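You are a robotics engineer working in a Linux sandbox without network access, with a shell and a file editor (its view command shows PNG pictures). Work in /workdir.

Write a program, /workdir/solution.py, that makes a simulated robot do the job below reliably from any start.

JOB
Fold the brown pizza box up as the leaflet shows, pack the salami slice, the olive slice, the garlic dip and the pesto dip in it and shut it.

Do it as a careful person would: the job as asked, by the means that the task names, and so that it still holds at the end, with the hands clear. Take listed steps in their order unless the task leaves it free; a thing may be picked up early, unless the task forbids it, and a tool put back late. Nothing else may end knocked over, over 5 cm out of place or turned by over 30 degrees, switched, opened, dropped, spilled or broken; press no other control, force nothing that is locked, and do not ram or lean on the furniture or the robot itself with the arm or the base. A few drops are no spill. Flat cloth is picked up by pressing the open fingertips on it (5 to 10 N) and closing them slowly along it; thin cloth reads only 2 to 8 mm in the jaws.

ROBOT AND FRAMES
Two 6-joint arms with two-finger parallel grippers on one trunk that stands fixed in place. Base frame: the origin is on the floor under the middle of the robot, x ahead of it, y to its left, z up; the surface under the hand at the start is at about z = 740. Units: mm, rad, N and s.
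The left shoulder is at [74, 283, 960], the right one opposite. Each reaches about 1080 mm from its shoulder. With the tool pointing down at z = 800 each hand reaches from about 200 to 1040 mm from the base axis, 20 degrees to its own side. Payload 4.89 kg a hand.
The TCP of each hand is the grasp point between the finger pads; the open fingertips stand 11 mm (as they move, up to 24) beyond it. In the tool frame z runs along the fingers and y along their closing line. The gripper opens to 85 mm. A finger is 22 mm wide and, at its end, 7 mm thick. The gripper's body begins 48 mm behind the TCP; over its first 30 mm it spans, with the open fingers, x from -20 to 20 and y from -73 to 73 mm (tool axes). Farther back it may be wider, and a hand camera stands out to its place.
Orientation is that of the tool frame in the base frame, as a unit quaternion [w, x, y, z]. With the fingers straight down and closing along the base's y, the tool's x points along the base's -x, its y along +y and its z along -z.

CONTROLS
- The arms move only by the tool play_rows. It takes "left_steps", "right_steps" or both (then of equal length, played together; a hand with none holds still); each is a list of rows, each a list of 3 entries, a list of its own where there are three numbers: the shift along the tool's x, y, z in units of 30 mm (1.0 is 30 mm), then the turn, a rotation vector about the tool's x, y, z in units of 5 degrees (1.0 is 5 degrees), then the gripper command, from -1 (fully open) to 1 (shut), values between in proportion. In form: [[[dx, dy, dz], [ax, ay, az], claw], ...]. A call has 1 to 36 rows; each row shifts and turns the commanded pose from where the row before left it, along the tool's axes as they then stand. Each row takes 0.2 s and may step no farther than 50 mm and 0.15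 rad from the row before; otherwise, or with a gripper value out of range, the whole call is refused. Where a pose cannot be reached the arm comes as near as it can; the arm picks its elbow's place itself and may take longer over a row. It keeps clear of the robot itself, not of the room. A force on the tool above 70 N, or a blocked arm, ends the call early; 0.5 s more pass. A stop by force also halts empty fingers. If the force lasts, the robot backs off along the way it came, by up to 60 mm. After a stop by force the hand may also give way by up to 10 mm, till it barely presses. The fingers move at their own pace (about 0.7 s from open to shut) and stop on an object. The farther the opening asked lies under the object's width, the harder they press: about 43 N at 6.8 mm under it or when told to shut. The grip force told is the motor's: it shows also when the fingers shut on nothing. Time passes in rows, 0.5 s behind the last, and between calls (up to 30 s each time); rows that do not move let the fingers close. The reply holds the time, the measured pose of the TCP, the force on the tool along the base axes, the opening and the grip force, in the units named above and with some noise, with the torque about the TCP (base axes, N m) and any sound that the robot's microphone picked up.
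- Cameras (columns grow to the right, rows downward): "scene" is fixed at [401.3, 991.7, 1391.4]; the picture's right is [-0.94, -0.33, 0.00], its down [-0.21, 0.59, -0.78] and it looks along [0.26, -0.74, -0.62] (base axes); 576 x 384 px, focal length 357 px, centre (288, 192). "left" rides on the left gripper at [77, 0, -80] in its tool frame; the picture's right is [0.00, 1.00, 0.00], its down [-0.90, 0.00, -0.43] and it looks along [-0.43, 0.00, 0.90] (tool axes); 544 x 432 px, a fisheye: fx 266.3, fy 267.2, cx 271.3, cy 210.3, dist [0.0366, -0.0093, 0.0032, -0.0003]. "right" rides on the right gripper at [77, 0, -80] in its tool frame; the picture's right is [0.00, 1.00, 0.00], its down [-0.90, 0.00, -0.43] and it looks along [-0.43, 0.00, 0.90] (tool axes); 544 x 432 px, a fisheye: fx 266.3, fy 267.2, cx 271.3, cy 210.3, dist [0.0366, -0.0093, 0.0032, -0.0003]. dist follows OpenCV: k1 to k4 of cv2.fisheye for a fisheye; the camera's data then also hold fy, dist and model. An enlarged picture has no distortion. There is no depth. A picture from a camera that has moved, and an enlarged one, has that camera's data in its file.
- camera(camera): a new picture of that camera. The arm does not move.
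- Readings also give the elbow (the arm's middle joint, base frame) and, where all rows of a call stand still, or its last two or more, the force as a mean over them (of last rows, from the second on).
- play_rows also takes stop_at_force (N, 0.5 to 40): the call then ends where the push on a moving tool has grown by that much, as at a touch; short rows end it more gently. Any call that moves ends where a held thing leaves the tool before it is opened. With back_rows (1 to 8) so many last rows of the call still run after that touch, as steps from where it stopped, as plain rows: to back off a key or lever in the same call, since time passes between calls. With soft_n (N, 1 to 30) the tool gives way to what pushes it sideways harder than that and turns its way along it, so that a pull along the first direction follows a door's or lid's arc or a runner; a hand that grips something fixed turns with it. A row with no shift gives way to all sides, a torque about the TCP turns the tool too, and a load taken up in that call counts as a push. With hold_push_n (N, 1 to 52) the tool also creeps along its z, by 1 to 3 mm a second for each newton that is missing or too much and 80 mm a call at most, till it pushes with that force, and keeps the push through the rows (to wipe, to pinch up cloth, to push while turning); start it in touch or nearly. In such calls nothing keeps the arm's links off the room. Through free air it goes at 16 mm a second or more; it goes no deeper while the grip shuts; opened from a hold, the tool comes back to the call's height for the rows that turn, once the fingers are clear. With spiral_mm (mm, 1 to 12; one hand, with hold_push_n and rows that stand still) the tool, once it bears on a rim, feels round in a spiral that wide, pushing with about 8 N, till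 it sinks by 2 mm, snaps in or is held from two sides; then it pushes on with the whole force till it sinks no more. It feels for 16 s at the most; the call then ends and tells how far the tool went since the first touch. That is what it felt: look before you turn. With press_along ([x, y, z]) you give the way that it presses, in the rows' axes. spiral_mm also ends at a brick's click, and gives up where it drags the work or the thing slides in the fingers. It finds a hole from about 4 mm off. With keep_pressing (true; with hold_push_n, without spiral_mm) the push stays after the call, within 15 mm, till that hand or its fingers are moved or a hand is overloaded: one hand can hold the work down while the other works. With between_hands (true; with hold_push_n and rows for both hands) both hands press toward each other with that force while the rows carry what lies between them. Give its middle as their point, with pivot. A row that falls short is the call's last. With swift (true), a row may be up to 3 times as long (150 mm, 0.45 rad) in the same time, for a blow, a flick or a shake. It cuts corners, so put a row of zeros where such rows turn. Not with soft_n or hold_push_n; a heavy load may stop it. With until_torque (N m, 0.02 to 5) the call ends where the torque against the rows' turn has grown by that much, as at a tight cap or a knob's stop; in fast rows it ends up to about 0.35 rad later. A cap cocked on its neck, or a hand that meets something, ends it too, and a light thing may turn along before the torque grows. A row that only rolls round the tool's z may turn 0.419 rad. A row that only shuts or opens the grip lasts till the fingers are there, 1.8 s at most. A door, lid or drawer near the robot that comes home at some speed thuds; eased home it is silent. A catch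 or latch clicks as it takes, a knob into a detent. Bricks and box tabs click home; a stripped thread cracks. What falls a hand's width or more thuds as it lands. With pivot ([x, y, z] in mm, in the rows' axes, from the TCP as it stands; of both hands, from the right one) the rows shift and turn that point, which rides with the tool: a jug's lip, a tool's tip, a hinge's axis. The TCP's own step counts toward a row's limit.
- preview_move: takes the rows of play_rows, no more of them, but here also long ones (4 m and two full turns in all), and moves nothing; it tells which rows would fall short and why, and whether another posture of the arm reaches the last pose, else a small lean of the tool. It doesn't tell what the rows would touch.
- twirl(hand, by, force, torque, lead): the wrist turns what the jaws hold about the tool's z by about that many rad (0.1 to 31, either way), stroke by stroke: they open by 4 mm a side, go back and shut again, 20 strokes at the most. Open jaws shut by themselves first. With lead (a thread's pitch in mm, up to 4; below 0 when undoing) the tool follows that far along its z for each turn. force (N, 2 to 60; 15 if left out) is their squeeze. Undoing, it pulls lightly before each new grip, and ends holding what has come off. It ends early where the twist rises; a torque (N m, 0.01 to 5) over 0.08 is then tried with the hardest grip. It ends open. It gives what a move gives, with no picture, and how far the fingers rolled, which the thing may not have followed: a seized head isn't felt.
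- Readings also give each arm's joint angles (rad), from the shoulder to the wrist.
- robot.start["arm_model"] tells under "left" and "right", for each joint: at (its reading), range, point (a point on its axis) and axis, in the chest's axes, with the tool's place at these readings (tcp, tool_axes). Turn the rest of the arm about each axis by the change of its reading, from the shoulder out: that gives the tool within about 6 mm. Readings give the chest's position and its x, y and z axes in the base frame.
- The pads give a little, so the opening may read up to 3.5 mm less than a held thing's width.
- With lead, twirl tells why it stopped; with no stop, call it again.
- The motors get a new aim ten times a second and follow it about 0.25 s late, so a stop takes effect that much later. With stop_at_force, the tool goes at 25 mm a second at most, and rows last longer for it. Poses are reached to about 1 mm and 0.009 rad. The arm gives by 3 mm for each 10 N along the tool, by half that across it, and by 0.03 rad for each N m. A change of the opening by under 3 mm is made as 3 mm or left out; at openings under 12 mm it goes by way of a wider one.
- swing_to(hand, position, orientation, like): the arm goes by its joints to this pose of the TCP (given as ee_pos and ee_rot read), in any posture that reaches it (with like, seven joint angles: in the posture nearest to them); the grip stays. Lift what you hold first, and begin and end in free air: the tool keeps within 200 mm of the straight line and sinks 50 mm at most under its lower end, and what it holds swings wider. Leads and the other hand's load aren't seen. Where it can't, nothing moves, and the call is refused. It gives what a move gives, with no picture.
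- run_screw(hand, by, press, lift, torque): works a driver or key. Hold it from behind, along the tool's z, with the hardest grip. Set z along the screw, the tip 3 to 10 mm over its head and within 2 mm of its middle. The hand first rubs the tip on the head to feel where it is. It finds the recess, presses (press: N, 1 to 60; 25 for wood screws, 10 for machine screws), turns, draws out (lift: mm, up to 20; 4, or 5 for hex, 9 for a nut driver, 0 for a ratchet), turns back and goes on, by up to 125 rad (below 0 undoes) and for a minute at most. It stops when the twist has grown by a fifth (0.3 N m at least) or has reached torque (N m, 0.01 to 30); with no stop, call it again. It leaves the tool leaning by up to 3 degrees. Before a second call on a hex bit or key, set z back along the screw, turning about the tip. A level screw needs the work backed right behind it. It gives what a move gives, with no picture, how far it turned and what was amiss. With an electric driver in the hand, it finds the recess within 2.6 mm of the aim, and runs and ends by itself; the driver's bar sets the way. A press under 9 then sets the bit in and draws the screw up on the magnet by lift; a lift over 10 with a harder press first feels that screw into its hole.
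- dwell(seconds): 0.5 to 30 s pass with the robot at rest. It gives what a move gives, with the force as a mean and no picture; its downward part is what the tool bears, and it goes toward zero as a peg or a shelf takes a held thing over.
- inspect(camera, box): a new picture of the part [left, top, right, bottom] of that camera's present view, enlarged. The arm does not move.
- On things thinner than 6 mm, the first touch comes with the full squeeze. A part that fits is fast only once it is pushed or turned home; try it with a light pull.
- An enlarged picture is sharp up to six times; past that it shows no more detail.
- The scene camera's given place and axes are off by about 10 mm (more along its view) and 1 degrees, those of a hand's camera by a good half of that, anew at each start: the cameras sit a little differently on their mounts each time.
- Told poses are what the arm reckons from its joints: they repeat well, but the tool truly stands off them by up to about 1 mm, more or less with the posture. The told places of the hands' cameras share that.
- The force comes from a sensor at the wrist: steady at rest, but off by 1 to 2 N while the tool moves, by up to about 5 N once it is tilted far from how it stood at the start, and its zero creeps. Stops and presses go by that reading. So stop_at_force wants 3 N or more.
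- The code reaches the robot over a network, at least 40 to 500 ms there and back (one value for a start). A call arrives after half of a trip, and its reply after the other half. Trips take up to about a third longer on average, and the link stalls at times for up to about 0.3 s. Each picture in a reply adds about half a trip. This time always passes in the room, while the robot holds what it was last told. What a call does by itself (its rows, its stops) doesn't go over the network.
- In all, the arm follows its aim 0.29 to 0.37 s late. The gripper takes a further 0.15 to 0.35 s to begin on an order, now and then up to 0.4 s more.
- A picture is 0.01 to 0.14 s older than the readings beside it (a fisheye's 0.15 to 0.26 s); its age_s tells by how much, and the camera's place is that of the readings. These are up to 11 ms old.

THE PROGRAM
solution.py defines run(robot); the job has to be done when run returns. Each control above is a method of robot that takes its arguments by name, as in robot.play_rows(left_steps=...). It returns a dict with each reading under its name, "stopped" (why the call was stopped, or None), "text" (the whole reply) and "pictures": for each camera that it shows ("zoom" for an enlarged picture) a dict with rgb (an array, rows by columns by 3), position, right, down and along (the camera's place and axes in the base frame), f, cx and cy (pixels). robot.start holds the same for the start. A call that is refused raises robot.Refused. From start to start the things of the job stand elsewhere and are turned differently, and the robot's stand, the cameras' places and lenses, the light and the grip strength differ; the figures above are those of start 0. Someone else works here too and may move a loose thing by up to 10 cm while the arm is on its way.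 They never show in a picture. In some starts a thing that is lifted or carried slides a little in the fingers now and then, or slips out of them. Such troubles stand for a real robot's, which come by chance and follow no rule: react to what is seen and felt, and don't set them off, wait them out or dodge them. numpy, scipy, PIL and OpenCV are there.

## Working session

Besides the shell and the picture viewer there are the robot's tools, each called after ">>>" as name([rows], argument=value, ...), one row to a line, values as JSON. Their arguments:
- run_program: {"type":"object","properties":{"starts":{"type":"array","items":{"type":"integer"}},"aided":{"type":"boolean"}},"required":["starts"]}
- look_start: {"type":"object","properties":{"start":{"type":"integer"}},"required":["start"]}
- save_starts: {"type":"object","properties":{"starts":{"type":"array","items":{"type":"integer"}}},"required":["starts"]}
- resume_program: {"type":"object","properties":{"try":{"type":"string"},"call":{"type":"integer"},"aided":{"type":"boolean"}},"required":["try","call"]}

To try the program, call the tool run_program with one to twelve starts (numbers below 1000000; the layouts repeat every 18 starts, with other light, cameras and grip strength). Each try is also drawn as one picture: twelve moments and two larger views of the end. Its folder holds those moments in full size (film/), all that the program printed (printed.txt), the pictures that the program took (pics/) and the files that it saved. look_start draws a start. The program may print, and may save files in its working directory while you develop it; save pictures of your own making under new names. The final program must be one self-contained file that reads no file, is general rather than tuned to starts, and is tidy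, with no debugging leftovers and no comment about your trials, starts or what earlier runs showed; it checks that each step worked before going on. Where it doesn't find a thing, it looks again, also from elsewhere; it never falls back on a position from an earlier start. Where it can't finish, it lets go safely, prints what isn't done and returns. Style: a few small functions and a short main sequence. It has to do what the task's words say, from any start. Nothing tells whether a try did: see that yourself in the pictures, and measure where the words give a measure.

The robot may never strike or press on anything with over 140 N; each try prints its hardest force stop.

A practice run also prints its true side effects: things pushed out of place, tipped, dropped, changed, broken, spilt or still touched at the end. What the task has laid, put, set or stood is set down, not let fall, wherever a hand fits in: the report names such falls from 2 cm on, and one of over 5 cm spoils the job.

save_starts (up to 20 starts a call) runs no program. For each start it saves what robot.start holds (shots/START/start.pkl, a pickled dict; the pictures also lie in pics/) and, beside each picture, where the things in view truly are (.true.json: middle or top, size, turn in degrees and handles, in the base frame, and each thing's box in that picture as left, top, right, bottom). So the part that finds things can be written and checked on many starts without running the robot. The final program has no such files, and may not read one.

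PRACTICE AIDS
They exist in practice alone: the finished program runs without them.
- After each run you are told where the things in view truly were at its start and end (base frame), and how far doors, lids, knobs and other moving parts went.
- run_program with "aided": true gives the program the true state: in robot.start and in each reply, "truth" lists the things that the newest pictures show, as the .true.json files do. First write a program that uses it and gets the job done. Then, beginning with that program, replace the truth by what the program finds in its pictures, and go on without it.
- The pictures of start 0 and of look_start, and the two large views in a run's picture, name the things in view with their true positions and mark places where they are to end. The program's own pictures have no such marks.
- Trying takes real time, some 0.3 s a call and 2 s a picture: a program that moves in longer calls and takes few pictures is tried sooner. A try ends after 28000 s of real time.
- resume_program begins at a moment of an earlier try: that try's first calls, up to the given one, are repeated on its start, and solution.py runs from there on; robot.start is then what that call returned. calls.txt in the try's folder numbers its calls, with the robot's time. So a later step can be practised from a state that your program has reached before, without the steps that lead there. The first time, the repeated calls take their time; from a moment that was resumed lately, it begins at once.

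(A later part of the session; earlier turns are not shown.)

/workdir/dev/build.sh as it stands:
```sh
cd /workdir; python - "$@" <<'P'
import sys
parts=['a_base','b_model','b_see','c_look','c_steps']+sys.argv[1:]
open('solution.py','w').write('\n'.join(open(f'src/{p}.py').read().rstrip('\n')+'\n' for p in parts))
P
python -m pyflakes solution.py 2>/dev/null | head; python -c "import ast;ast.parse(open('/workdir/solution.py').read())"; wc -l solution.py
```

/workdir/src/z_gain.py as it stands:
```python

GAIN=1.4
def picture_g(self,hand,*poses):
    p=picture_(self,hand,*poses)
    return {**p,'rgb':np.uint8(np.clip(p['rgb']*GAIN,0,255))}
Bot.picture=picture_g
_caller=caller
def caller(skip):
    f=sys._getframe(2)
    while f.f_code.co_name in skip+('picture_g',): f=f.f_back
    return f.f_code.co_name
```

>>> run_program(starts=[160,165], aided=true)

```text
start 160: the program ran to its end; ended at 770 s after 307 calls; force stops 0; side effects: none; picture: runs/093_start160/film.png
truly, at the start (base frame, mm): brown pizza box middle [747.0, 290.0, 741.0], turned 4.0 degrees; salami slice middle [700.0, -41.0, 760.0], turned -100.0 degrees; brown pizza box inside top [747.0, 291.0, 743.0], turned 4.0 degrees; olive slice middle [781.0, -56.0, 760.0], turned -100.0 degrees; garlic dip middle [869.0, -35.0, 763.0], turned -100.0 degrees; pesto dip middle [896.0, -111.0, 763.0], turned -100.0 degrees; brown pizza box left back ear middle [622.0, 402.0, 741.0], turned to 0.0 degrees (shut 90.0, open 0.0); brown pizza box back wall middle [738.0, 411.0, 741.0], turned to -0.0 degrees (shut 90.0, open 0.0); soap valve middle [648.0, -255.0, 752.0], turned -90.0 degrees; brown pizza box left side middle [631.0, 281.0, 741.0], turned to 0.0 degrees (shut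 90.0, open 0.0); brown pizza box left lid wing middle [624.0, 523.0, 741.0], turned to 0.0 degrees (shut 90.0, open 0.0); bristle head middle [578.0, -325.0, 759.0], turned -90.0 degrees; brown pizza box lid middle [730.0, 527.0, 741.0], turned to 0.0 degrees (shut 90.0, open 0.0); pump spring middle [678.0, -325.0, 753.0], turned -90.0 degrees; brown pizza box right back ear middle [855.0, 419.0, 741.0], turned to 0.0 degrees (shut 90.0, open 0.0); pump piston middle [748.0, -280.0, 754.0], turned -90.0 degrees
truly, at the end (base frame, mm): brown pizza box middle [662.0, 183.0, 741.0], turned 17.0 degrees; salami slice middle [651.0, 144.0, 753.0], turned -163.0 degrees; brown pizza box inside top [662.0, 184.0, 743.0], turned 17.0 degrees; olive slice middle [629.0, 215.0, 753.0], turned -163.0 degrees; garlic dip middle [723.0, 166.0, 756.0], turned -108.0 degrees; pesto dip middle [701.0, 237.0, 756.0], turned -104.0 degrees; brown pizza box wall top middle [690.0, 93.0, 792.0], turned to 87.8 degrees (shut 90.0, open 0.0); brown pizza box lid flap middle [687.0, 101.0, 771.0], turned to 87.1 degrees (shut 90.0, open 0.0); brown pizza box front wall middle [691.0, 90.0, 767.0], turned to 89.4 degrees (shut 90.0, open 0.0); brown pizza box inner wall middle [689.0, 97.0, 767.0], turned to 91.4 degrees (shut 90.0, open 0.0); brown pizza box lid middle [660.0, 189.0, 791.0], turned to 92.6 degrees (shut 90.0, open 0.0); brown pizza box right lid wing middle [744.0, 211.0, 772.0], turned to 92.3 degrees (shut 90.0, open 0.0); brown pizza box right side middle [750.0, 209.0, 767.0], turned to 89.4 degrees (shut 90.0, open 0.0); brown pizza box left lid wing middle [579.0, 161.0, 772.0], turned to 92.5 degrees (shut 90.0, open 0.0); serving board middle [798.0, -59.0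, 745.0], turned -100.0 degrees; brown pizza box left side middle [575.0, 156.0, 767.0], turned to 90.2 degrees (shut 90.0, open 0.0)
truly, parts that move: brown pizza box left back ear turns from 90 (shut) to 0 (open) degrees: 0 at the start, -9.4 to 144.1 on the way, 89.5 at the end; brown pizza box back wall turns from 90 (shut) to 0 (open) degrees: -0 at the start, -0.2 to 90.5 on the way, 87.5 at the end; brown pizza box left side turns from 90 (shut) to 0 (open) degrees: 0 at the start, 0 to 139.1 on the way, 90.2 at the end; brown pizza box left lid wing turns from 90 (shut) to 0 (open) degrees: 0 at the start, -0.3 to 155.3 on the way, 92.5 at the end; brown pizza box lid turns from 90 (shut) to 0 (open) degrees: 0 at the start, -0.5 to 92.6 on the way, 92.6 at the end; brown pizza box right back ear turns from 90 (shut) to 0 (open) degrees: 0 at the start, -5.7 to 143.6 on the way, 89.4 at the end; brown pizza box right lid wing turns from 90 (shut) to 0 (open) degrees: 0 at the start, 0 to 155 on the way, 92.3 at the end; brown pizza box lid flap turns from 90 (shut) to 0 (open) degrees: 0 at the start, 0 to 112.6 on the way, 87.1 at the end

start 165: the program ran to its end; ended at 806 s after 310 calls; force stops 0; side effects: none; picture: runs/093_start165/film.png
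truly, at the start (base frame, mm): brown pizza box middle [716.0, 198.0, 741.0], turned 0.0 degrees; salami slice middle [622.0, -218.0, 760.0], turned -64.0 degrees; brown pizza box inside top [716.0, 200.0, 743.0], turned 0.0 degrees; olive slice middle [696.0, -182.0, 760.0], turned -64.0 degrees; garlic dip middle [755.0, -114.0, 763.0], turned -64.0 degrees; pesto dip middle [822.0, -159.0, 763.0], turned -64.0 degrees; serving board middle [712.0, -174.0, 745.0], turned -64.0 degrees; brown pizza box left side middle [599.0, 198.0, 741.0], turned to 0.0 degrees (shut 90.0, open 0.0); brown pizza box left back ear middle [599.0, 319.0, 741.0], turned to 0.0 degrees (shut 90.0, open 0.0); soap valve middle [648.0, -355.0, 752.0], turned -90.0 degrees; bristle head middle [578.0, -425.0, 759.0], turned -90.0 degrees; brown pizza box left front ear middle [600.0, 76.0, 741.0], turned to -0.0 degrees (shut 90.0, open 0.0); brown pizza box back wall middle [716.0, 320.0, 741.0], turned to -0.0 degrees (shut 90.0, open 0.0); pump spring middle [678.0, -425.0, 753.0], turned -90.0 degrees; brown pizza box left lid wing middle [609.0, 440.0, 741.0], turned to 0.0 degrees (shut 90.0, open 0.0); pump piston middle [748.0, -380.0, 754.0], turned -90.0 degrees
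truly, at the end (base frame, mm): brown pizza box middle [663.0, 156.0, 741.0], turned 16.0 degrees; salami slice middle [649.0, 119.0, 753.0], turned 16.0 degrees; brown pizza box inside top [662.0, 158.0, 743.0], turned 16.0 degrees; olive slice middle [627.0, 186.0, 753.0], turned 16.0 degrees; garlic dip middle [723.0, 140.0, 756.0], turned -71.0 degrees; pesto dip middle [701.0, 209.0, 756.0], turned -66.0 degrees; brown pizza box wall top middle [689.0, 66.0, 792.0], turned to 87.3 degrees (shut 90.0, open 0.0); brown pizza box lid flap middle [687.0, 74.0, 771.0], turned to 87.1 degrees (shut 90.0, open 0.0); brown pizza box front wall middle [690.0, 63.0, 767.0], turned to 89.4 degrees (shut 90.0, open 0.0); brown pizza box inner wall middle [688.0, 70.0, 767.0], turned to 91.8 degrees (shut 90.0, open 0.0); brown pizza box lid middle [661.0, 163.0, 791.0], turned to 92.6 degrees (shut 90.0, open 0.0); brown pizza box right lid wing middle [743.0, 184.0, 772.0], turned to 94.6 degrees (shut 90.0, open 0.0); brown pizza box right side middle [750.0, 182.0, 767.0], turned to 90.3 degrees (shut 90.0, open 0.0); brown pizza box left lid wing middle [579.0, 135.0, 772.0], turned to 93.8 degrees (shut 90.0, open 0.0); brown pizza box left side middle [575.0, 130.0, 767.0], turned to 90.6 degrees (shut 90.0, open 0.0); serving board middle [712.0, -174.0, 745.0], turned -64.0 degrees
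truly, parts that move: brown pizza box left side turns from 90 (shut) to 0 (open) degrees: 0 at the start, 0 to 139.3 on the way, 90.6 at the end; brown pizza box left back ear turns from 90 (shut) to 0 (open) degrees: 0 at the start, -9.8 to 144.8 on the way, 89.5 at the end; brown pizza box left front ear turns from 90 (shut) to 0 (open) degrees: -0 at the start, -9.9 to 137.6 on the way, 89.6 at the end; brown pizza box back wall turns from 90 (shut) to 0 (open) degrees: -0 at the start, -0 to 90.5 on the way, 87.5 at the end; brown pizza box left lid wing turns from 90 (shut) to 0 (open) degrees: 0 at the start, 0 to 157.3 on the way, 93.8 at the end; brown pizza box lid turns from 90 (shut) to 0 (open) degrees: 0 at the start, -0.4 to 92.6 on the way, 92.6 at the end; brown pizza box right back ear turns from 90 (shut) to 0 (open) degrees: 0 at the start, -7.1 to 143.9 on the way, 89.5 at the end; brown pizza box right lid wing turns from 90 (shut) to 0 (open) degrees: 0 at the start, 0 to 158.6 on the way, 94.6 at the end
```

```bash
cd /workdir && cp -r src old/src_ctx11b && bash dev/build.sh && awk 'length>120{print FILENAME": "FNR": "length}' solution.py; grep -nE "truth|log\(|open\(|print\(" solution.py; sed -n '/^def slide_tray/,/^def fold_flap/p' solution.py | tail -58
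```

```text
1191 solution.py
389:    grey = np.log(cv2.GaussianBlur(np.float32(picture['rgb']).mean(-1), (0, 0), .7) + 8)
475:        logs = np.log(cv2.GaussianBlur(rgb, (0, 0), .8) + 8)
1191:        print(f'Stopped, as {reason}. Not done:', ', '.join(name for _, name in steps))
        look(bot, LEFT)
        if is_at(bot, goal, 10, 3):
            return
    raise Unfinished('the tray cannot be turned on the table')


# ---------------------------------------------------------------- folding the lid

def raise_lid(bot):
    """Gets a finger under the flap where that overhangs the table and lifts lid and back wall as one plate."""
    def at(angle, radius=None):
        radius = radius or np.interp(angle, [14, 30], [263, 251.5])
        tilt = np.interp(angle, [0, 8, 30, 98], [35, 45, 45, -3])
        y, z = 96.5 + radius * cos(angle) + 1.5 * sin(angle), radius * sin(angle) - .5
        return moved(outer_tip(y, z, tilt, end=BACK), x=-45)

    bot.go(LEFT, moved(at(-3, 283), z=120), moved(at(-3, 283), z=40))
    bot.path(LEFT, [at(-3, 283)] + [at(a) for a in (-3, -1, 1, 3, 5, 8, 11, 14, *range(20, 99, 6))], step=30)
    bot.dwell(12)
    bot.path(LEFT, [at(a) for a in (90, 80, 70, 60, 50, 44)]
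             + [moved(outer_tip(327, 222, 35, end=BACK), x=-45), outer_tip(330, 330, 20, end=BACK)])


def lid_axes(angle):
    """The directions up the raised lid and out of its inner face."""
    return vec(0, cos(angle), sin(angle)), vec(0, -sin(angle), cos(angle))


def fold_wing(bot, side):
    """Turns a wing up between the fingers, then pinches it against the lid until the crease has set."""
    def at(lid, angle, reach, opening, slant):
        up, inward = lid_axes(lid)
        out = vec(side, 0, 0) * cos(angle) + inward * sin(angle)
        axes = tool_axes(side * (up * sin(slant) - out * cos(slant)), -up * cos(slant) - out * sin(slant))
        return tips_at(vec(side * 87, 96.5, 1.5) + 195.5 * up + reach * out, axes, opening)

    def fork(angle, opening=0):
        return at(40, angle, 30, opening, 25)

    def pinch(angle, wider=0, out=0):
        half = (180 - angle) / 2
        return at(43, -half, 10 + out - 27 * cos(half), 54 * sin(half) + 3 / cos(half) + wider, 30)

    start = bot.folds.get(f'{SIDE[side]} wing', 0)
    bot.go(LEFT, (vec(0, 380, 290), rot('x', -45) @ rot('z', -90) @ DOWN, 70),
           drawn_back(fork(start, 70), 90), drawn_back(fork(start, 70), 45))
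    bot.path(LEFT, [fork(start, opening) for opening in (70, 55, 40, 25, 10, 0, 0, 0)])
    bot.path(LEFT, [fork(a) for a in np.r_[5:121:7.5, 125] if a > start])
    bot.dwell(6)
    bot.path(LEFT, [fork(a) for a in np.r_[118:65:-7.5]] + [fork(68, 30)] * 3 + [drawn_back(fork(68, 30), 55)])
    bot.path(LEFT, [drawn_back(pinch(67, 16, 40), 55), pinch(67, 16, 40)])
    bot.path(LEFT, [pinch(67, 12, 6), pinch(67)], step=6)
    bot.path(LEFT, [pinch(a) for a in np.r_[75:121:7.5, 127:163:7, [163] * 4]])
    bot.dwell(12)
    bot.path(LEFT, [pinch(a) for a in range(153, 85, -12)] + [pinch(90, 12, 35), drawn_back(pinch(90, 12, 35), 60)])


def fold_flap(bot):
```

>>> run_program(starts=[166,167,168,169,170,171,172,173,174,175,176,177])

```text
start 166: the program ran to its end; ended at 788 s after 306 calls; force stops 0; side effects: none; picture: runs/094_start166/film.png
truly, at the start (base frame, mm): brown pizza box middle [730.0, 234.0, 741.0], turned -3.0 degrees; salami slice middle [834.0, -69.0, 760.0], turned 98.0 degrees; brown pizza box inside top [730.0, 236.0, 743.0], turned -3.0 degrees; olive slice middle [753.0, -81.0, 760.0], turned 98.0 degrees; garlic dip middle [676.0, -128.0, 763.0], turned 98.0 degrees; pesto dip middle [627.0, -64.0, 763.0], turned 98.0 degrees; brown pizza box left side middle [614.0, 240.0, 741.0], turned to 0.0 degrees (shut 90.0, open 0.0); brown pizza box left back ear middle [620.0, 361.0, 741.0], turned to 0.0 degrees (shut 90.0, open 0.0); brown pizza box left front ear middle [608.0, 118.0, 741.0], turned to -0.0 degrees (shut 90.0, open 0.0); brown pizza box back wall middle [737.0, 356.0, 741.0], turned to -0.0 degrees (shut 90.0, open 0.0); soap valve middle [648.0, -305.0, 752.0], turned -90.0 degrees; brown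 pizza box front wall middle [724.0, 112.0, 741.0], turned to -0.0 degrees (shut 90.0, open 0.0); bristle head middle [578.0, -375.0, 759.0], turned -90.0 degrees; serving board middle [736.0, -84.0, 745.0], turned 98.0 degrees; brown pizza box wall top middle [723.0, 84.0, 741.0], turned to -0.0 degrees (shut 90.0, open 0.0); brown pizza box left lid wing middle [636.0, 481.0, 741.0], turned to 0.0 degrees (shut 90.0, open 0.0)
truly, at the end (base frame, mm): brown pizza box middle [664.0, 154.0, 741.0], turned 18.0 degrees; salami slice middle [651.0, 115.0, 753.0], turned 18.0 degrees; brown pizza box inside top [663.0, 156.0, 743.0], turned 18.0 degrees; olive slice middle [629.0, 185.0, 753.0], turned 18.0 degrees; garlic dip middle [726.0, 138.0, 756.0], turned 91.0 degrees; pesto dip middle [701.0, 209.0, 756.0], turned 83.0 degrees; brown pizza box wall top middle [692.0, 65.0, 792.0], turned to 87.1 degrees (shut 90.0, open 0.0); brown pizza box lid flap middle [689.0, 73.0, 772.0], turned to 87.5 degrees (shut 90.0, open 0.0); brown pizza box front wall middle [693.0, 62.0, 767.0], turned to 89.4 degrees (shut 90.0, open 0.0); brown pizza box inner wall middle [691.0, 69.0, 767.0], turned to 92.1 degrees (shut 90.0, open 0.0); brown pizza box lid middle [662.0, 161.0, 792.0], turned to 92.1 degrees (shut 90.0, open 0.0); serving board middle [736.0, -84.0, 745.0], turned 98.0 degrees; brown pizza box right lid wing middle [744.0, 184.0, 773.0], turned to 93.4 degrees (shut 90.0, open 0.0); brown pizza box right side middle [751.0, 182.0, 767.0], turned to 90.4 degrees (shut 90.0, open 0.0); brown pizza box left lid wing middle [581.0, 132.0, 773.0], turned to 94.4 degrees (shut 90.0, open 0.0); brown pizza box left side middle [577.0, 127.0, 767.0], turned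 to 90.7 degrees (shut 90.0, open 0.0)
truly, parts that move: brown pizza box left side turns from 90 (shut) to 0 (open) degrees: 0 at the start, 0 to 139.6 on the way, 90.7 at the end; brown pizza box left back ear turns from 90 (shut) to 0 (open) degrees: 0 at the start, -10.5 to 144.6 on the way, 89.5 at the end; brown pizza box left front ear turns from 90 (shut) to 0 (open) degrees: -0 at the start, -10.5 to 137.4 on the way, 89.6 at the end; brown pizza box back wall turns from 90 (shut) to 0 (open) degrees: -0 at the start, -0.1 to 90.5 on the way, 87.4 at the end; brown pizza box front wall turns from 90 (shut) to 0 (open) degrees: -0 at the start, -0.1 to 90.6 on the way, 89.4 at the end; brown pizza box wall top turns from 90 (shut) to 0 (open) degrees: -0 at the start, -0 to 97.5 on the way, 87.1 at the end; brown pizza box left lid wing turns from 90 (shut) to 0 (open) degrees: 0 at the start, -0.1 to 158.5 on the way, 94.4 at the end; brown pizza box lid turns from 90 (shut) to 0 (open) degrees: 0 at the start, -0.5 to 92.1 on the way, 92.1 at the end

start 167: the program ran to its end; ended at 110 s after 51 calls; force stops 1, the hardest at 70 N; side effects: none; picture: runs/094_start167/film.png
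truly, at the start (base frame, mm): brown pizza box middle [804.0, 150.0, 741.0], turned -6.0 degrees; salami slice middle [952.0, -218.0, 760.0], turned 77.0 degrees; brown pizza box inside top [804.0, 152.0, 743.0], turned -6.0 degrees; olive slice middle [872.0, -200.0, 760.0], turned 77.0 degrees; garlic dip middle [784.0, -215.0, 763.0], turned 77.0 degrees; pesto dip middle [760.0, -138.0, 763.0], turned 77.0 degrees; bristle head middle [678.0, -475.0, 759.0], turned -90.0 degrees; soap valve middle [748.0, -405.0, 752.0], turned -90.0 degrees; brown pizza box left side middle [688.0, 161.0, 741.0], turned to 0.0 degrees (shut 90.0, open 0.0); pump spring middle [778.0, -475.0, 753.0], turned -90.0 degrees; brown pizza box left back ear middle [700.0, 282.0, 741.0], turned to 0.0 degrees (shut 90.0, open 0.0); brown pizza box left front ear middle [676.0, 40.0, 741.0], turned to -0.0 degrees (shut 90.0, open 0.0); pump piston middle [848.0, -430.0, 754.0], turned -90.0 degrees; brush stand middle [758.0, -590.0, 751.0], turned -90.0 degrees; brown pizza box back wall middle [816.0, 271.0, 741.0], turned to -0.0 degrees (shut 90.0, open 0.0); brown pizza box front wall middle [792.0, 29.0, 741.0], turned to -0.0 degrees (shut 90.0, open 0.0)
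truly, at the end (base frame, mm): brown pizza box middle [763.0, 139.0, 741.0], turned -1.0 degrees; salami slice middle [952.0, -218.0, 760.0], turned 77.0 degrees; brown pizza box inside top [763.0, 140.0, 743.0], turned -1.0 degrees; olive slice middle [872.0, -200.0, 760.0], turned 77.0 degrees; garlic dip middle [784.0, -215.0, 763.0], turned 77.0 degrees; brown pizza box left side middle [646.0, 141.0, 742.0], turned to 0.1 degrees (shut 90.0, open 0.0); brown pizza box front wall middle [760.0, 17.0, 742.0], turned to 0.1 degrees (shut 90.0, open 0.0); brown pizza box wall top middle [760.0, -11.0, 742.0], turned to 0.2 degrees (shut 90.0, open 0.0); brown pizza box left back ear middle [649.0, 263.0, 742.0], turned to 0.1 degrees (shut 90.0, open 0.0); brown pizza box inner wall middle [759.0, -39.0, 742.0], turned to -0.0 degrees (shut 90.0, open 0.0); brown pizza box left front ear middle [644.0, 19.0, 742.0], turned to 0.0 degrees (shut 90.0, open 0.0); brown pizza box right front ear middle [877.0, 14.0, 742.0], turned to 0.1 degrees (shut 90.0, open 0.0); brown pizza box right side middle [880.0, 136.0, 742.0], turned to 0.1 degrees (shut 90.0, open 0.0); brown pizza box back wall middle [766.0, 260.0, 741.0], turned to -0.0 degrees (shut 90.0, open 0.0); brown pizza box right back ear middle [882.0, 257.0, 742.0], turned to 0.1 degrees (shut 90.0, open 0.0); brown pizza box left lid wing middle [662.0, 383.0, 742.0], turned to 0.2 degrees (shut 90.0, open 0.0)
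truly, parts that move: brown pizza box left side turns from 90 (shut) to 0 (open) degrees: 0 at the start, 0 to 0.1 on the way, 0.1 at the end; brown pizza box left back ear turns from 90 (shut) to 0 (open) degrees: 0 at the start, 0 to 0.1 on the way, 0.1 at the end; brown pizza box left front ear turns from 90 (shut) to 0 (open) degrees: -0 at the start, -0 to -0 on the way, 0 at the end; brown pizza box back wall turns from 90 (shut) to 0 (open) degrees: -0 at the start, -0 to -0 on the way, -0 at the end; brown pizza box front wall turns from 90 (shut) to 0 (open) degrees: -0 at the start, -0 to 0.1 on the way, 0.1 at the end; brown pizza box lid turns from 90 (shut) to 0 (open) degrees: 0 at the start, 0 to 0 on the way, 0 at the end; brown pizza box left lid wing turns from 90 (shut) to 0 (open) degrees: 0 at the start, 0 to 0.2 on the way, 0.2 at the end; brown pizza box right lid wing turns from 90 (shut) to 0 (open) degrees: 0 at the start, 0 to 0.1 on the way, 0.1 at the end
Stopped, as an arm ran into something. Not done: folding the tray, folding the lid, packing the food, shutting the box

start 168: the program ran to its end; ended at 867 s after 313 calls; force stops 0; side effects: none; picture: runs/094_start168/film.png
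truly, at the start (base frame, mm): brown pizza box middle [700.0, 134.0, 741.0], turned 22.0 degrees; salami slice middle [847.0, -231.0, 760.0], turned 76.0 degrees; brown pizza box inside top [700.0, 135.0, 743.0], turned 22.0 degrees; olive slice middle [767.0, -211.0, 760.0], turned 76.0 degrees; garlic dip middle [678.0, -225.0, 763.0], turned 76.0 degrees; pesto dip middle [657.0, -147.0, 763.0], turned 76.0 degrees; soap valve middle [648.0, -355.0, 752.0], turned -90.0 degrees; bristle head middle [578.0, -425.0, 759.0], turned -90.0 degrees; pump spring middle [678.0, -425.0, 753.0], turned -90.0 degrees; pump piston middle [748.0, -380.0, 754.0], turned -90.0 degrees; brown pizza box left back ear middle [547.0, 202.0, 741.0], turned to 0.0 degrees (shut 90.0, open 0.0); brush stand middle [658.0, -540.0, 751.0], turned -90.0 degrees; brown pizza box back wall middle [655.0, 247.0, 741.0], turned to -0.0 degrees (shut 90.0, open 0.0); brown pizza box left side middle [592.0, 90.0, 741.0], turned to 0.0 degrees (shut 90.0, open 0.0); brown pizza box left lid wing middle [511.0, 318.0, 741.0], turned to 0.0 degrees (shut 90.0, open 0.0); brown pizza box lid middle [611.0, 355.0, 741.0], turned to -0.0 degrees (shut 90.0, open 0.0)
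truly, at the end (base frame, mm): brown pizza box middle [666.0, 157.0, 741.0], turned 17.0 degrees; salami slice middle [654.0, 119.0, 753.0], turned 18.0 degrees; brown pizza box inside top [666.0, 158.0, 743.0], turned 17.0 degrees; olive slice middle [632.0, 188.0, 753.0], turned 18.0 degrees; garlic dip middle [726.0, 142.0, 756.0], turned 75.0 degrees; pesto dip middle [701.0, 211.0, 756.0], turned 69.0 degrees; brown pizza box wall top middle [694.0, 67.0, 792.0], turned to 87.4 degrees (shut 90.0, open 0.0); brown pizza box lid flap middle [692.0, 75.0, 771.0], turned to 87.2 degrees (shut 90.0, open 0.0); brown pizza box front wall middle [695.0, 64.0, 767.0], turned to 89.4 degrees (shut 90.0, open 0.0); brown pizza box inner wall middle [693.0, 71.0, 767.0], turned to 91.7 degrees (shut 90.0, open 0.0); brown pizza box lid middle [664.0, 163.0, 792.0], turned to 92.4 degrees (shut 90.0, open 0.0); brown pizza box right lid wing middle [747.0, 186.0, 772.0], turned to 93.4 degrees (shut 90.0, open 0.0); brown pizza box right side middle [753.0, 184.0, 767.0], turned to 90.5 degrees (shut 90.0, open 0.0); brown pizza box left lid wing middle [583.0, 135.0, 772.0], turned to 93.2 degrees (shut 90.0, open 0.0); brown pizza box left side middle [579.0, 130.0, 767.0], turned to 90.7 degrees (shut 90.0, open 0.0); brown pizza box back wall middle [637.0, 250.0, 767.0], turned to 87.5 degrees (shut 90.0, open 0.0)
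truly, parts that move: brown pizza box left back ear turns from 90 (shut) to 0 (open) degrees: 0 at the start, -9.3 to 144.9 on the way, 89.5 at the end; brown pizza box back wall turns from 90 (shut) to 0 (open) degrees: -0 at the start, -0 to 90.5 on the way, 87.5 at the end; brown pizza box left side turns from 90 (shut) to 0 (open) degrees: 0 at the start, 0 to 139.1 on the way, 90.7 at the end; brown pizza box left lid wing turns from 90 (shut) to 0 (open) degrees: 0 at the start, 0 to 156.4 on the way, 93.2 at the end; brown pizza box lid turns from 90 (shut) to 0 (open) degrees: -0 at the start, -0.5 to 92.5 on the way, 92.4 at the end; brown pizza box right back ear turns from 90 (shut) to 0 (open) degrees: 0 at the start, -6.9 to 144.5 on the way, 89.5 at the end; brown pizza box right lid wing turns from 90 (shut) to 0 (open) degrees: 0 at the start, 0 to 156.7 on the way, 93.4 at the end; brown pizza box lid flap turns from 90 (shut) to 0 (open) degrees: 0 at the start, 0 to 112.1 on the way, 87.2 at the end

start 169: the program ran to its end; ended at 843 s after 302 calls; force stops 0; side effects: none; picture: runs/094_start169/film.png
truly, at the start (base frame, mm): brown pizza box middle [743.0, 178.0, 741.0], turned -4.0 degrees; salami slice middle [906.0, -225.0, 760.0], turned 70.0 degrees; brown pizza box inside top [743.0, 180.0, 743.0], turned -4.0 degrees; olive slice middle [829.0, -197.0, 760.0], turned 70.0 degrees; garlic dip middle [739.0, -202.0, 763.0], turned 70.0 degrees; pesto dip middle [725.0, -123.0, 763.0], turned 70.0 degrees; brown pizza box back wall middle [751.0, 300.0, 741.0], turned to -0.0 degrees (shut 90.0, open 0.0); brown pizza box left back ear middle [634.0, 306.0, 741.0], turned to 0.0 degrees (shut 90.0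, open 0.0); brown pizza box lid middle [758.0, 416.0, 741.0], turned to 0.0 degrees (shut 90.0, open 0.0); brown pizza box left lid wing middle [652.0, 426.0, 741.0], turned to 0.0 degrees (shut 90.0, open 0.0); brown pizza box left side middle [627.0, 185.0, 741.0], turned to 0.0 degrees (shut 90.0, open 0.0); brown pizza box right back ear middle [867.0, 292.0, 741.0], turned to 0.0 degrees (shut 90.0, open 0.0); brown pizza box right lid wing middle [865.0, 413.0, 741.0], turned to 0.0 degrees (shut 90.0, open 0.0); brown pizza box right side middle [860.0, 171.0, 741.0], turned to 0.0 degrees (shut 90.0, open 0.0); brown pizza box lid flap middle [765.0, 528.0, 741.0], turned to 0.0 degrees (shut 90.0, open 0.0); soap valve middle [698.0, -355.0, 752.0], turned -90.0 degrees
truly, at the end (base frame, mm): brown pizza box middle [717.0, 142.0, 741.0], turned 18.0 degrees; salami slice middle [704.0, 103.0, 753.0], turned 18.0 degrees; brown pizza box inside top [717.0, 143.0, 743.0], turned 18.0 degrees; olive slice middle [682.0, 173.0, 753.0], turned 18.0 degrees; garlic dip middle [779.0, 127.0, 756.0], turned 71.0 degrees; pesto dip middle [755.0, 197.0, 756.0], turned 64.0 degrees; brown pizza box wall top middle [747.0, 53.0, 792.0], turned to 86.9 degrees (shut 90.0, open 0.0); brown pizza box lid flap middle [744.0, 61.0, 771.0], turned to 87.2 degrees (shut 90.0, open 0.0); brown pizza box front wall middle [748.0, 50.0, 767.0], turned to 89.4 degrees (shut 90.0, open 0.0); brown pizza box inner wall middle [745.0, 57.0, 767.0], turned to 92.3 degrees (shut 90.0, open 0.0); brown pizza box lid middle [715.0, 149.0, 792.0], turned to 92.5 degrees (shut 90.0, open 0.0); brown pizza box right lid wing middle [798.0, 172.0, 772.0], turned to 92.7 degrees (shut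 90.0, open 0.0); brown pizza box right side middle [804.0, 170.0, 767.0], turned to 90.2 degrees (shut 90.0, open 0.0); brown pizza box left lid wing middle [634.0, 118.0, 772.0], turned to 92.0 degrees (shut 90.0, open 0.0); brown pizza box left side middle [631.0, 113.0, 767.0], turned to 90.5 degrees (shut 90.0, open 0.0); serving board middle [812.0, -191.0, 745.0], turned 70.0 degrees
truly, parts that move: brown pizza box back wall turns from 90 (shut) to 0 (open) degrees: -0 at the start, -0 to 90.5 on the way, 87.5 at the end; brown pizza box left back ear turns from 90 (shut) to 0 (open) degrees: 0 at the start, -9.3 to 144.9 on the way, 89.5 at the end; brown pizza box lid turns from 90 (shut) to 0 (open) degrees: 0 at the start, -0.4 to 92.5 on the way, 92.5 at the end; brown pizza box left lid wing turns from 90 (shut) to 0 (open) degrees: 0 at the start, -0.1 to 154.3 on the way, 92 at the end; brown pizza box left side turns from 90 (shut) to 0 (open) degrees: 0 at the start, 0 to 139.1 on the way, 90.5 at the end; brown pizza box right back ear turns from 90 (shut) to 0 (open) degrees: 0 at the start, -6.2 to 143.4 on the way, 89.5 at the end; brown pizza box right lid wing turns from 90 (shut) to 0 (open) degrees: 0 at the start, 0 to 155.7 on the way, 92.7 at the end; brown pizza box right side turns from 90 (shut) to 0 (open) degrees: 0 at the start, 0 to 137.6 on the way, 90.2 at the end

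start 170: the program ran to its end; ended at 849 s after 306 calls; force stops 0; side effects: none; picture: runs/094_start170/film.png
truly, at the start (base frame, mm): brown pizza box middle [774.0, 219.0, 741.0], turned 11.0 degrees; salami slice middle [838.0, -121.0, 760.0], turned -89.0 degrees; brown pizza box inside top [774.0, 221.0, 743.0], turned 11.0 degrees; olive slice middle [920.0, -119.0, 760.0], turned -89.0 degrees; garlic dip middle [1002.0, -83.0, 763.0], turned -89.0 degrees; pesto dip middle [1044.0, -152.0, 763.0], turned -89.0 degrees; bristle head middle [628.0, -375.0, 759.0], turned -90.0 degrees; brown pizza box left side middle [660.0, 197.0, 741.0], turned to 0.0 degrees (shut 90.0, open 0.0); soap valve middle [698.0, -305.0, 752.0], turned -90.0 degrees; brown pizza box left back ear middle [637.0, 316.0, 741.0], turned to 0.0 degrees (shut 90.0, open 0.0); pump spring middle [728.0, -375.0, 753.0], turned -90.0 degrees; brown pizza box left front ear middle [683.0, 77.0, 741.0], turned to -0.0 degrees (shut 90.0, open 0.0); pump piston middle [798.0, -330.0, 754.0], turned -90.0 degrees; brown pizza box left lid wing middle [624.0, 436.0, 741.0], turned to 0.0 degrees (shut 90.0, open 0.0); brown pizza box back wall middle [751.0, 339.0, 741.0], turned to -0.0 degrees (shut 90.0, open 0.0); brush stand middle [708.0, -490.0, 751.0], turned -90.0 degrees
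truly, at the end (base frame, mm): brown pizza box middle [716.0, 143.0, 741.0], turned 19.0 degrees; salami slice middle [706.0, 104.0, 753.0], turned -161.0 degrees; brown pizza box inside top [715.0, 145.0, 743.0], turned 19.0 degrees; olive slice middle [680.0, 173.0, 753.0], turned -161.0 degrees; garlic dip middle [777.0, 128.0, 756.0], turned -90.0 degrees; pesto dip middle [753.0, 198.0, 756.0], turned -85.0 degrees; brown pizza box wall top middle [746.0, 54.0, 792.0], turned to 87.2 degrees (shut 90.0, open 0.0); brown pizza box lid flap middle [743.0, 62.0, 772.0], turned to 87.3 degrees (shut 90.0, open 0.0); brown pizza box front wall middle [747.0, 51.0, 767.0], turned to 89.4 degrees (shut 90.0, open 0.0); brown pizza box inner wall middle [744.0, 58.0, 767.0], turned to 92.0 degrees (shut 90.0, open 0.0); brown pizza box lid middle [713.0, 150.0, 792.0], turned to 92.3 degrees (shut 90.0, open 0.0); brown pizza box right lid wing middle [796.0, 174.0, 772.0], turned to 93.5 degrees (shut 90.0, open 0.0); brown pizza box right side middle [803.0, 172.0, 767.0], turned to 89.2 degrees (shut 90.0, open 0.0); brown pizza box left lid wing middle [633.0, 119.0, 772.0], turned to 93.9 degrees (shut 90.0, open 0.0); brown pizza box left side middle [629.0, 114.0, 767.0], turned to 90.3 degrees (shut 90.0, open 0.0); serving board middle [938.0, -119.0, 745.0], turned -89.0 degrees
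truly, parts that move: brown pizza box left side turns from 90 (shut) to 0 (open) degrees: 0 at the start, 0 to 138 on the way, 90.3 at the end; brown pizza box left back ear turns from 90 (shut) to 0 (open) degrees: 0 at the start, -7.1 to 144.9 on the way, 89.5 at the end; brown pizza box left front ear turns from 90 (shut) to 0 (open) degrees: -0 at the start, -7.1 to 137.4 on the way, 89.6 at the end; brown pizza box left lid wing turns from 90 (shut) to 0 (open) degrees: 0 at the start, -0.2 to 157.5 on the way, 93.9 at the end; brown pizza box back wall turns from 90 (shut) to 0 (open) degrees: -0 at the start, -0 to 90.5 on the way, 87.5 at the end; brown pizza box lid turns from 90 (shut) to 0 (open) degrees: 0 at the start, -0.5 to 92.3 on the way, 92.3 at the end; brown pizza box right back ear turns from 90 (shut) to 0 (open) degrees: 0 at the start, -6 to 141.8 on the way, 89.4 at the end; brown pizza box right lid wing turns from 90 (shut) to 0 (open) degrees: 0 at the start, 0 to 157.1 on the way, 93.5 at the end

start 171: the program ran to its end; ended at 903 s after 306 calls; force stops 0; side effects: none; picture: runs/094_start171/film.png
truly, at the start (base frame, mm): brown pizza box middle [826.0, 96.0, 741.0], turned -9.0 degrees; salami slice middle [723.0, -188.0, 760.0], turned -87.0 degrees; brown pizza box inside top [827.0, 98.0, 743.0], turned -9.0 degrees; olive slice middle [805.0, -184.0, 760.0], turned -87.0 degrees; garlic dip middle [886.0, -145.0, 763.0], turned -87.0 degrees; pesto dip middle [929.0, -213.0, 763.0], turned -87.0 degrees; brown pizza box left back ear middle [731.0, 235.0, 741.0], turned to 0.0 degrees (shut 90.0, open 0.0); brown pizza box left lid wing middle [760.0, 352.0, 741.0], turned to 0.0 degrees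 (shut 90.0, open 0.0); brown pizza box left side middle [711.0, 115.0, 741.0], turned to 0.0 degrees (shut 90.0, open 0.0); brown pizza box back wall middle [846.0, 216.0, 741.0], turned to -0.0 degrees (shut 90.0, open 0.0); brown pizza box lid middle [865.0, 331.0, 741.0], turned to 0.0 degrees (shut 90.0, open 0.0); bristle head middle [678.0, -475.0, 759.0], turned -90.0 degrees; soap valve middle [748.0, -405.0, 752.0], turned -90.0 degrees; brown pizza box left front ear middle [692.0, -6.0, 741.0], turned to -0.0 degrees (shut 90.0, open 0.0); brown pizza box right back ear middle [961.0, 197.0, 741.0], turned to 0.0 degrees (shut 90.0, open 0.0); pump spring middle [778.0, -475.0, 753.0], turned -90.0 degrees
truly, at the end (base frame, mm): brown pizza box middle [763.0, 135.0, 741.0], turned 21.0 degrees; salami slice middle [752.0, 96.0, 753.0], turned -159.0 degrees; brown pizza box inside top [763.0, 137.0, 743.0], turned 21.0 degrees; olive slice middle [728.0, 164.0, 753.0], turned -159.0 degrees; garlic dip middle [824.0, 124.0, 756.0], turned -85.0 degrees; pesto dip middle [797.0, 191.0, 756.0], turned -81.0 degrees; brown pizza box wall top middle [797.0, 48.0, 792.0], turned to 87.1 degrees (shut 90.0, open 0.0); brown pizza box lid flap middle [794.0, 55.0, 771.0], turned to 87.1 degrees (shut 90.0, open 0.0); brown pizza box front wall middle [798.0, 45.0, 767.0], turned to 89.4 degrees (shut 90.0, open 0.0); brown pizza box inner wall middle [795.0, 51.0, 767.0], turned to 92.0 degrees (shut 90.0, open 0.0); brown pizza box lid middle [761.0, 142.0, 791.0], turned to 92.5 degrees (shut 90.0, open 0.0); brown pizza box right lid wing middle [842.0, 169.0, 772.0], turned to 94.9 degrees (shut 90.0, open 0.0); brown pizza box right side middle [849.0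, 168.0, 767.0], turned to 90.1 degrees (shut 90.0, open 0.0); brown pizza box left lid wing middle [682.0, 108.0, 772.0], turned to 93.6 degrees (shut 90.0, open 0.0); brown pizza box left side middle [678.0, 103.0, 767.0], turned to 90.4 degrees (shut 90.0, open 0.0); leaflet middle [1066.0, 85.0, 885.0], turned -89.0 degrees
truly, parts that move: brown pizza box left back ear turns from 90 (shut) to 0 (open) degrees: 0 at the start, -9.4 to 144.2 on the way, 89.5 at the end; brown pizza box left lid wing turns from 90 (shut) to 0 (open) degrees: 0 at the start, -0.1 to 156.8 on the way, 93.6 at the end; brown pizza box left side turns from 90 (shut) to 0 (open) degrees: 0 at the start, 0 to 139.1 on the way, 90.4 at the end; brown pizza box back wall turns from 90 (shut) to 0 (open) degrees: -0 at the start, -0 to 90.5 on the way, 87.5 at the end; brown pizza box lid turns from 90 (shut) to 0 (open) degrees: 0 at the start, -0.5 to 92.5 on the way, 92.5 at the end; brown pizza box left front ear turns from 90 (shut) to 0 (open) degrees: -0 at the start, -9.4 to 138 on the way, 89.6 at the end; brown pizza box right back ear turns from 90 (shut) to 0 (open) degrees: 0 at the start, -11.3 to 144.5 on the way, 89.5 at the end; brown pizza box right lid wing turns from 90 (shut) to 0 (open) degrees: 0 at the start, 0 to 159 on the way, 94.9 at the end

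start 172: the program ran to its end; ended at 887 s after 324 calls; force stops 0; side effects: none; picture: runs/094_start172/film.png
truly, at the start (base frame, mm): brown pizza box middle [634.0, 182.0, 741.0], turned 9.0 degrees; salami slice middle [797.0, -111.0, 760.0], turned 109.0 degrees; brown pizza box inside top [634.0, 184.0, 743.0], turned 9.0 degrees; olive slice middle [719.0, -137.0, 760.0], turned 109.0 degrees; garlic dip middle [652.0, -197.0, 763.0], turned 109.0 degrees; pesto dip middle [592.0, -144.0, 763.0], turned 109.0 degrees; soap valve middle [598.0, -305.0, 752.0], turned -90.0 degrees; pump piston middle [698.0, -330.0, 754.0], turned -90.0 degrees; pump spring middle [628.0, -375.0, 753.0], turned -90.0 degrees; serving board middle [702.0, -143.0, 745.0], turned 109.0 degrees; bristle head middle [528.0, -375.0, 759.0], turned -90.0 degrees; brown pizza box left side middle [518.0, 165.0, 741.0], turned to -0.0 degrees (shut 90.0, open 0.0); brown pizza box back wall middle [616.0, 303.0, 741.0], turned to -0.0 degrees (shut 90.0, open 0.0); brush stand middle [608.0, -490.0, 751.0], turned -90.0 degrees; brown pizza box left back ear middle [501.0, 285.0, 741.0], turned to 0.0 degrees (shut 90.0, open 0.0); brown pizza box inner wall middle [660.0, 6.0, 741.0], turned to 0.0 degrees (shut 90.0, open 0.0)
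truly, at the end (base frame, mm): brown pizza box middle [658.0, 170.0, 741.0], turned 15.0 degrees; salami slice middle [644.0, 133.0, 753.0], turned 15.0 degrees; brown pizza box inside top [658.0, 172.0, 743.0], turned 15.0 degrees; olive slice middle [626.0, 204.0, 753.0], turned 15.0 degrees; garlic dip middle [718.0, 152.0, 756.0], turned 103.0 degrees; pesto dip middle [701.0, 224.0, 756.0], turned 96.0 degrees; brown pizza box wall top middle [682.0, 80.0, 792.0], turned to 86.7 degrees (shut 90.0, open 0.0); brown pizza box lid flap middle [680.0, 88.0, 772.0], turned to 87.3 degrees (shut 90.0, open 0.0); brown pizza box front wall middle [683.0, 76.0, 767.0], turned to 89.4 degrees (shut 90.0, open 0.0); brown pizza box inner wall middle [681.0, 83.0, 767.0], turned to 92.5 degrees (shut 90.0, open 0.0); brown pizza box lid middle [656.0, 177.0, 792.0], turned to 92.3 degrees (shut 90.0, open 0.0); brown pizza box right lid wing middle [740.0, 196.0, 772.0], turned to 95.0 degrees (shut 90.0, open 0.0); brown pizza box right side middle [746.0, 193.0, 767.0], turned to 90.6 degrees (shut 90.0, open 0.0); brown pizza box left lid wing middle [574.0, 152.0, 772.0], turned to 92.5 degrees (shut 90.0, open 0.0); brown pizza box left side middle [570.0, 147.0, 767.0], turned to 90.3 degrees (shut 90.0, open 0.0); serving board middle [702.0, -143.0, 745.0], turned 109.0 degrees
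truly, parts that move: brown pizza box left side turns from 90 (shut) to 0 (open) degrees: -0 at the start, -0 to 140 on the way, 90.3 at the end; brown pizza box back wall turns from 90 (shut) to 0 (open) degrees: -0 at the start, -0 to 90.5 on the way, 87.5 at the end; brown pizza box left back ear turns from 90 (shut) to 0 (open) degrees: 0 at the start, -11.3 to 143.5 on the way, 89.5 at the end; brown pizza box inner wall turns from 90 (shut) to 0 (open) degrees: 0 at the start, 0 to 108.6 on the way, 92.5 at the end; brown pizza box lid turns from 90 (shut) to 0 (open) degrees: -0 at the start, -0.4 to 92.3 on the way, 92.3 at the end; brown pizza box right back ear turns from 90 (shut) to 0 (open) degrees: 0 at the start, -6.7 to 144.5 on the way, 89.5 at the end; brown pizza box left lid wing turns from 90 (shut) to 0 (open) degrees: 0 at the start, 0 to 154.9 on the way, 92.5 at the end; brown pizza box right lid wing turns from 90 (shut) to 0 (open) degrees: 0 at the start, 0 to 159.5 on the way, 95 at the end

start 173: the program ran to its end; ended at 903 s after 313 calls; force stops 0; side effects: none; picture: runs/094_start173/film.png
truly, at the start (base frame, mm): brown pizza box middle [745.0, 135.0, 741.0], turned 14.0 degrees; salami slice middle [935.0, -212.0, 760.0], turned 78.0 degrees; brown pizza box inside top [744.0, 136.0, 743.0], turned 14.0 degrees; olive slice middle [854.0, -195.0, 760.0], turned 78.0 degrees; garlic dip middle [766.0, -212.0, 763.0], turned 78.0 degrees; pesto dip middle [742.0, -135.0, 763.0], turned 78.0 degrees; soap valve middle [698.0, -355.0, 752.0], turned -90.0 degrees; pump piston middle [798.0, -380.0, 754.0], turned -90.0 degrees; pump spring middle [728.0, -425.0, 753.0], turned -90.0 degrees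; brown pizza box left back ear middle [603.0, 225.0, 741.0], turned to 0.0 degrees (shut 90.0, open 0.0); brown pizza box left lid wing middle [584.0, 344.0, 741.0], turned to 0.0 degrees (shut 90.0, open 0.0); bristle head middle [628.0, -425.0, 759.0], turned -90.0 degrees; brown pizza box back wall middle [716.0, 253.0, 741.0], turned to -0.0 degrees (shut 90.0, open 0.0); brown pizza box lid middle [689.0, 366.0, 741.0], turned to 0.0 degrees (shut 90.0, open 0.0); brown pizza box left side middle [631.0, 107.0, 741.0], turned to 0.0 degrees (shut 90.0, open 0.0); serving board middle [837.0, -191.0, 745.0], turned 78.0 degrees
truly, at the end (base frame, mm): brown pizza box middle [721.0, 144.0, 741.0], turned 19.0 degrees; salami slice middle [711.0, 107.0, 753.0], turned 19.0 degrees; brown pizza box inside top [720.0, 146.0, 743.0], turned 19.0 degrees; olive slice middle [686.0, 175.0, 753.0], turned 18.0 degrees; garlic dip middle [782.0, 130.0, 756.0], turned 79.0 degrees; pesto dip middle [757.0, 199.0, 756.0], turned 74.0 degrees; brown pizza box wall top middle [751.0, 56.0, 792.0], turned to 87.1 degrees (shut 90.0, open 0.0); brown pizza box lid flap middle [748.0, 63.0, 771.0], turned to 87.3 degrees (shut 90.0, open 0.0); brown pizza box front wall middle [752.0, 52.0, 767.0], turned to 89.4 degrees (shut 90.0, open 0.0); brown pizza box inner wall middle [749.0, 59.0, 767.0], turned to 92.0 degrees (shut 90.0, open 0.0); brown pizza box lid middle [718.0, 151.0, 792.0], turned to 92.4 degrees (shut 90.0, open 0.0); brown pizza box right lid wing middle [801.0, 175.0, 772.0], turned to 92.7 degrees (shut 90.0, open 0.0); brown pizza box right side middle [808.0, 174.0, 767.0], turned to 89.2 degrees (shut 90.0, open 0.0); brown pizza box left lid wing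 middle [638.0, 120.0, 772.0], turned to 92.7 degrees (shut 90.0, open 0.0); brown pizza box left side middle [634.0, 115.0, 767.0], turned to 90.4 degrees (shut 90.0, open 0.0); serving board middle [837.0, -191.0, 745.0], turned 78.0 degrees
truly, parts that move: brown pizza box left back ear turns from 90 (shut) to 0 (open) degrees: 0 at the start, -8.8 to 145 on the way, 89.5 at the end; brown pizza box left lid wing turns from 90 (shut) to 0 (open) degrees: 0 at the start, 0 to 155.4 on the way, 92.7 at the end; brown pizza box back wall turns from 90 (shut) to 0 (open) degrees: -0 at the start, -0 to 90.5 on the way, 87.5 at the end; brown pizza box lid turns from 90 (shut) to 0 (open) degrees: 0 at the start, -0.5 to 92.4 on the way, 92.4 at the end; brown pizza box left side turns from 90 (shut) to 0 (open) degrees: 0 at the start, 0 to 138.8 on the way, 90.4 at the end; brown pizza box right back ear turns from 90 (shut) to 0 (open) degrees: 0 at the start, -5.7 to 144.3 on the way, 89.5 at the end; brown pizza box right lid wing turns from 90 (shut) to 0 (open) degrees: 0 at the start, -0.3 to 155.7 on the way, 92.7 at the end; brown pizza box front wall turns from 90 (shut) to 0 (open) degrees: -0 at the start, -0.1 to 90.6 on the way, 89.4 at the end

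start 174: the program ran to its end; ended at 948 s after 316 calls; force stops 0; side effects: none; picture: runs/094_start174/film.png
truly, at the start (base frame, mm): brown pizza box middle [814.0, 305.0, 741.0], turned 33.0 degrees; salami slice middle [791.0, -80.0, 760.0], turned -78.0 degrees; brown pizza box inside top [813.0, 306.0, 743.0], turned 33.0 degrees; olive slice middle [871.0, -64.0, 760.0], turned -78.0 degrees; garlic dip middle [946.0, -13.0, 763.0], turned -78.0 degrees; pesto dip middle [999.0, -73.0, 763.0], turned -78.0 degrees; soap valve middle [748.0, -255.0, 752.0], turned -90.0 degrees; bristle head middle [678.0, -325.0, 759.0], turned -90.0 degrees; pump spring middle [778.0, -325.0, 753.0], turned -90.0 degrees; pump piston middle [848.0, -280.0, 754.0], turned -90.0 degrees; brown pizza box left back ear middle [651.0, 343.0, 741.0], turned to 0.0 degrees (shut 90.0, open 0.0); brown pizza box back wall middle [748.0, 407.0, 741.0], turned to -0.0 degrees (shut 90.0, open 0.0); brown pizza box left side middle [716.0, 241.0, 741.0], turned to 0.0 degrees (shut 90.0, open 0.0); brown pizza box left lid wing middle [593.0, 449.0, 741.0], turned to 0.0 degrees (shut 90.0, open 0.0); brush stand middle [758.0, -440.0, 751.0], turned -90.0 degrees; brown pizza box lid middle [685.0, 505.0, 741.0], turned to -0.0 degrees (shut 90.0, open 0.0)
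truly, at the end (base frame, mm): brown pizza box middle [756.0, 156.0, 741.0], turned 20.0 degrees; salami slice middle [746.0, 118.0, 753.0], turned -159.0 degrees; brown pizza box inside top [755.0, 158.0, 743.0], turned 20.0 degrees; olive slice middle [719.0, 187.0, 753.0], turned -159.0 degrees; garlic dip middle [817.0, 144.0, 756.0], turned -83.0 degrees; pesto dip middle [790.0, 213.0, 756.0], turned -79.0 degrees; brown pizza box wall top middle [788.0, 69.0, 792.0], turned to 86.6 degrees (shut 90.0, open 0.0); brown pizza box lid flap middle [785.0, 77.0, 771.0], turned to 87.2 degrees (shut 90.0, open 0.0); brown pizza box front wall middle [789.0, 66.0, 767.0], turned to 89.4 degrees (shut 90.0, open 0.0); brown pizza box inner wall middle [787.0, 72.0, 767.0], turned to 92.6 degrees (shut 90.0, open 0.0); brown pizza box lid middle [753.0, 163.0, 792.0], turned to 92.5 degrees (shut 90.0, open 0.0); serving board middle [889.0, -60.0, 745.0], turned -78.0 degrees; brown pizza box right lid wing middle [835.0, 190.0, 772.0], turned to 93.2 degrees (shut 90.0, open 0.0); brown pizza box right side middle [841.0, 189.0, 767.0], turned to 89.7 degrees (shut 90.0, open 0.0); brown pizza box left lid wing middle [673.0, 130.0, 772.0], turned to 91.4 degrees (shut 90.0, open 0.0); brown pizza box left side middle [670.0, 124.0, 767.0], turned to 90.3 degrees (shut 90.0, open 0.0)
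truly, parts that move: brown pizza box left back ear turns from 90 (shut) to 0 (open) degrees: 0 at the start, -8.7 to 144 on the way, 89.5 at the end; brown pizza box back wall turns from 90 (shut) to 0 (open) degrees: -0 at the start, -0 to 90.5 on the way, 87.5 at the end; brown pizza box left side turns from 90 (shut) to 0 (open) degrees: 0 at the start, 0 to 138.8 on the way, 90.3 at the end; brown pizza box left lid wing turns from 90 (shut) to 0 (open) degrees: 0 at the start, -0.1 to 155.9 on the way, 91.4 at the end; brown pizza box lid turns from 90 (shut) to 0 (open) degrees: -0 at the start, -0.4 to 92.5 on the way, 92.5 at the end; brown pizza box right back ear turns from 90 (shut) to 0 (open) degrees: 0 at the start, -5.1 to 143 on the way, 89.4 at the end; brown pizza box right lid wing turns from 90 (shut) to 0 (open) degrees: 0 at the start, 0 to 156.7 on the way, 93.2 at the end; brown pizza box right side turns from 90 (shut) to 0 (open) degrees: 0 at the start, 0 to 137.1 on the way, 89.7 at the end

start 175: the program ran to its end; ended at 846 s after 313 calls; force stops 0; side effects: none; picture: runs/094_start175/film.png
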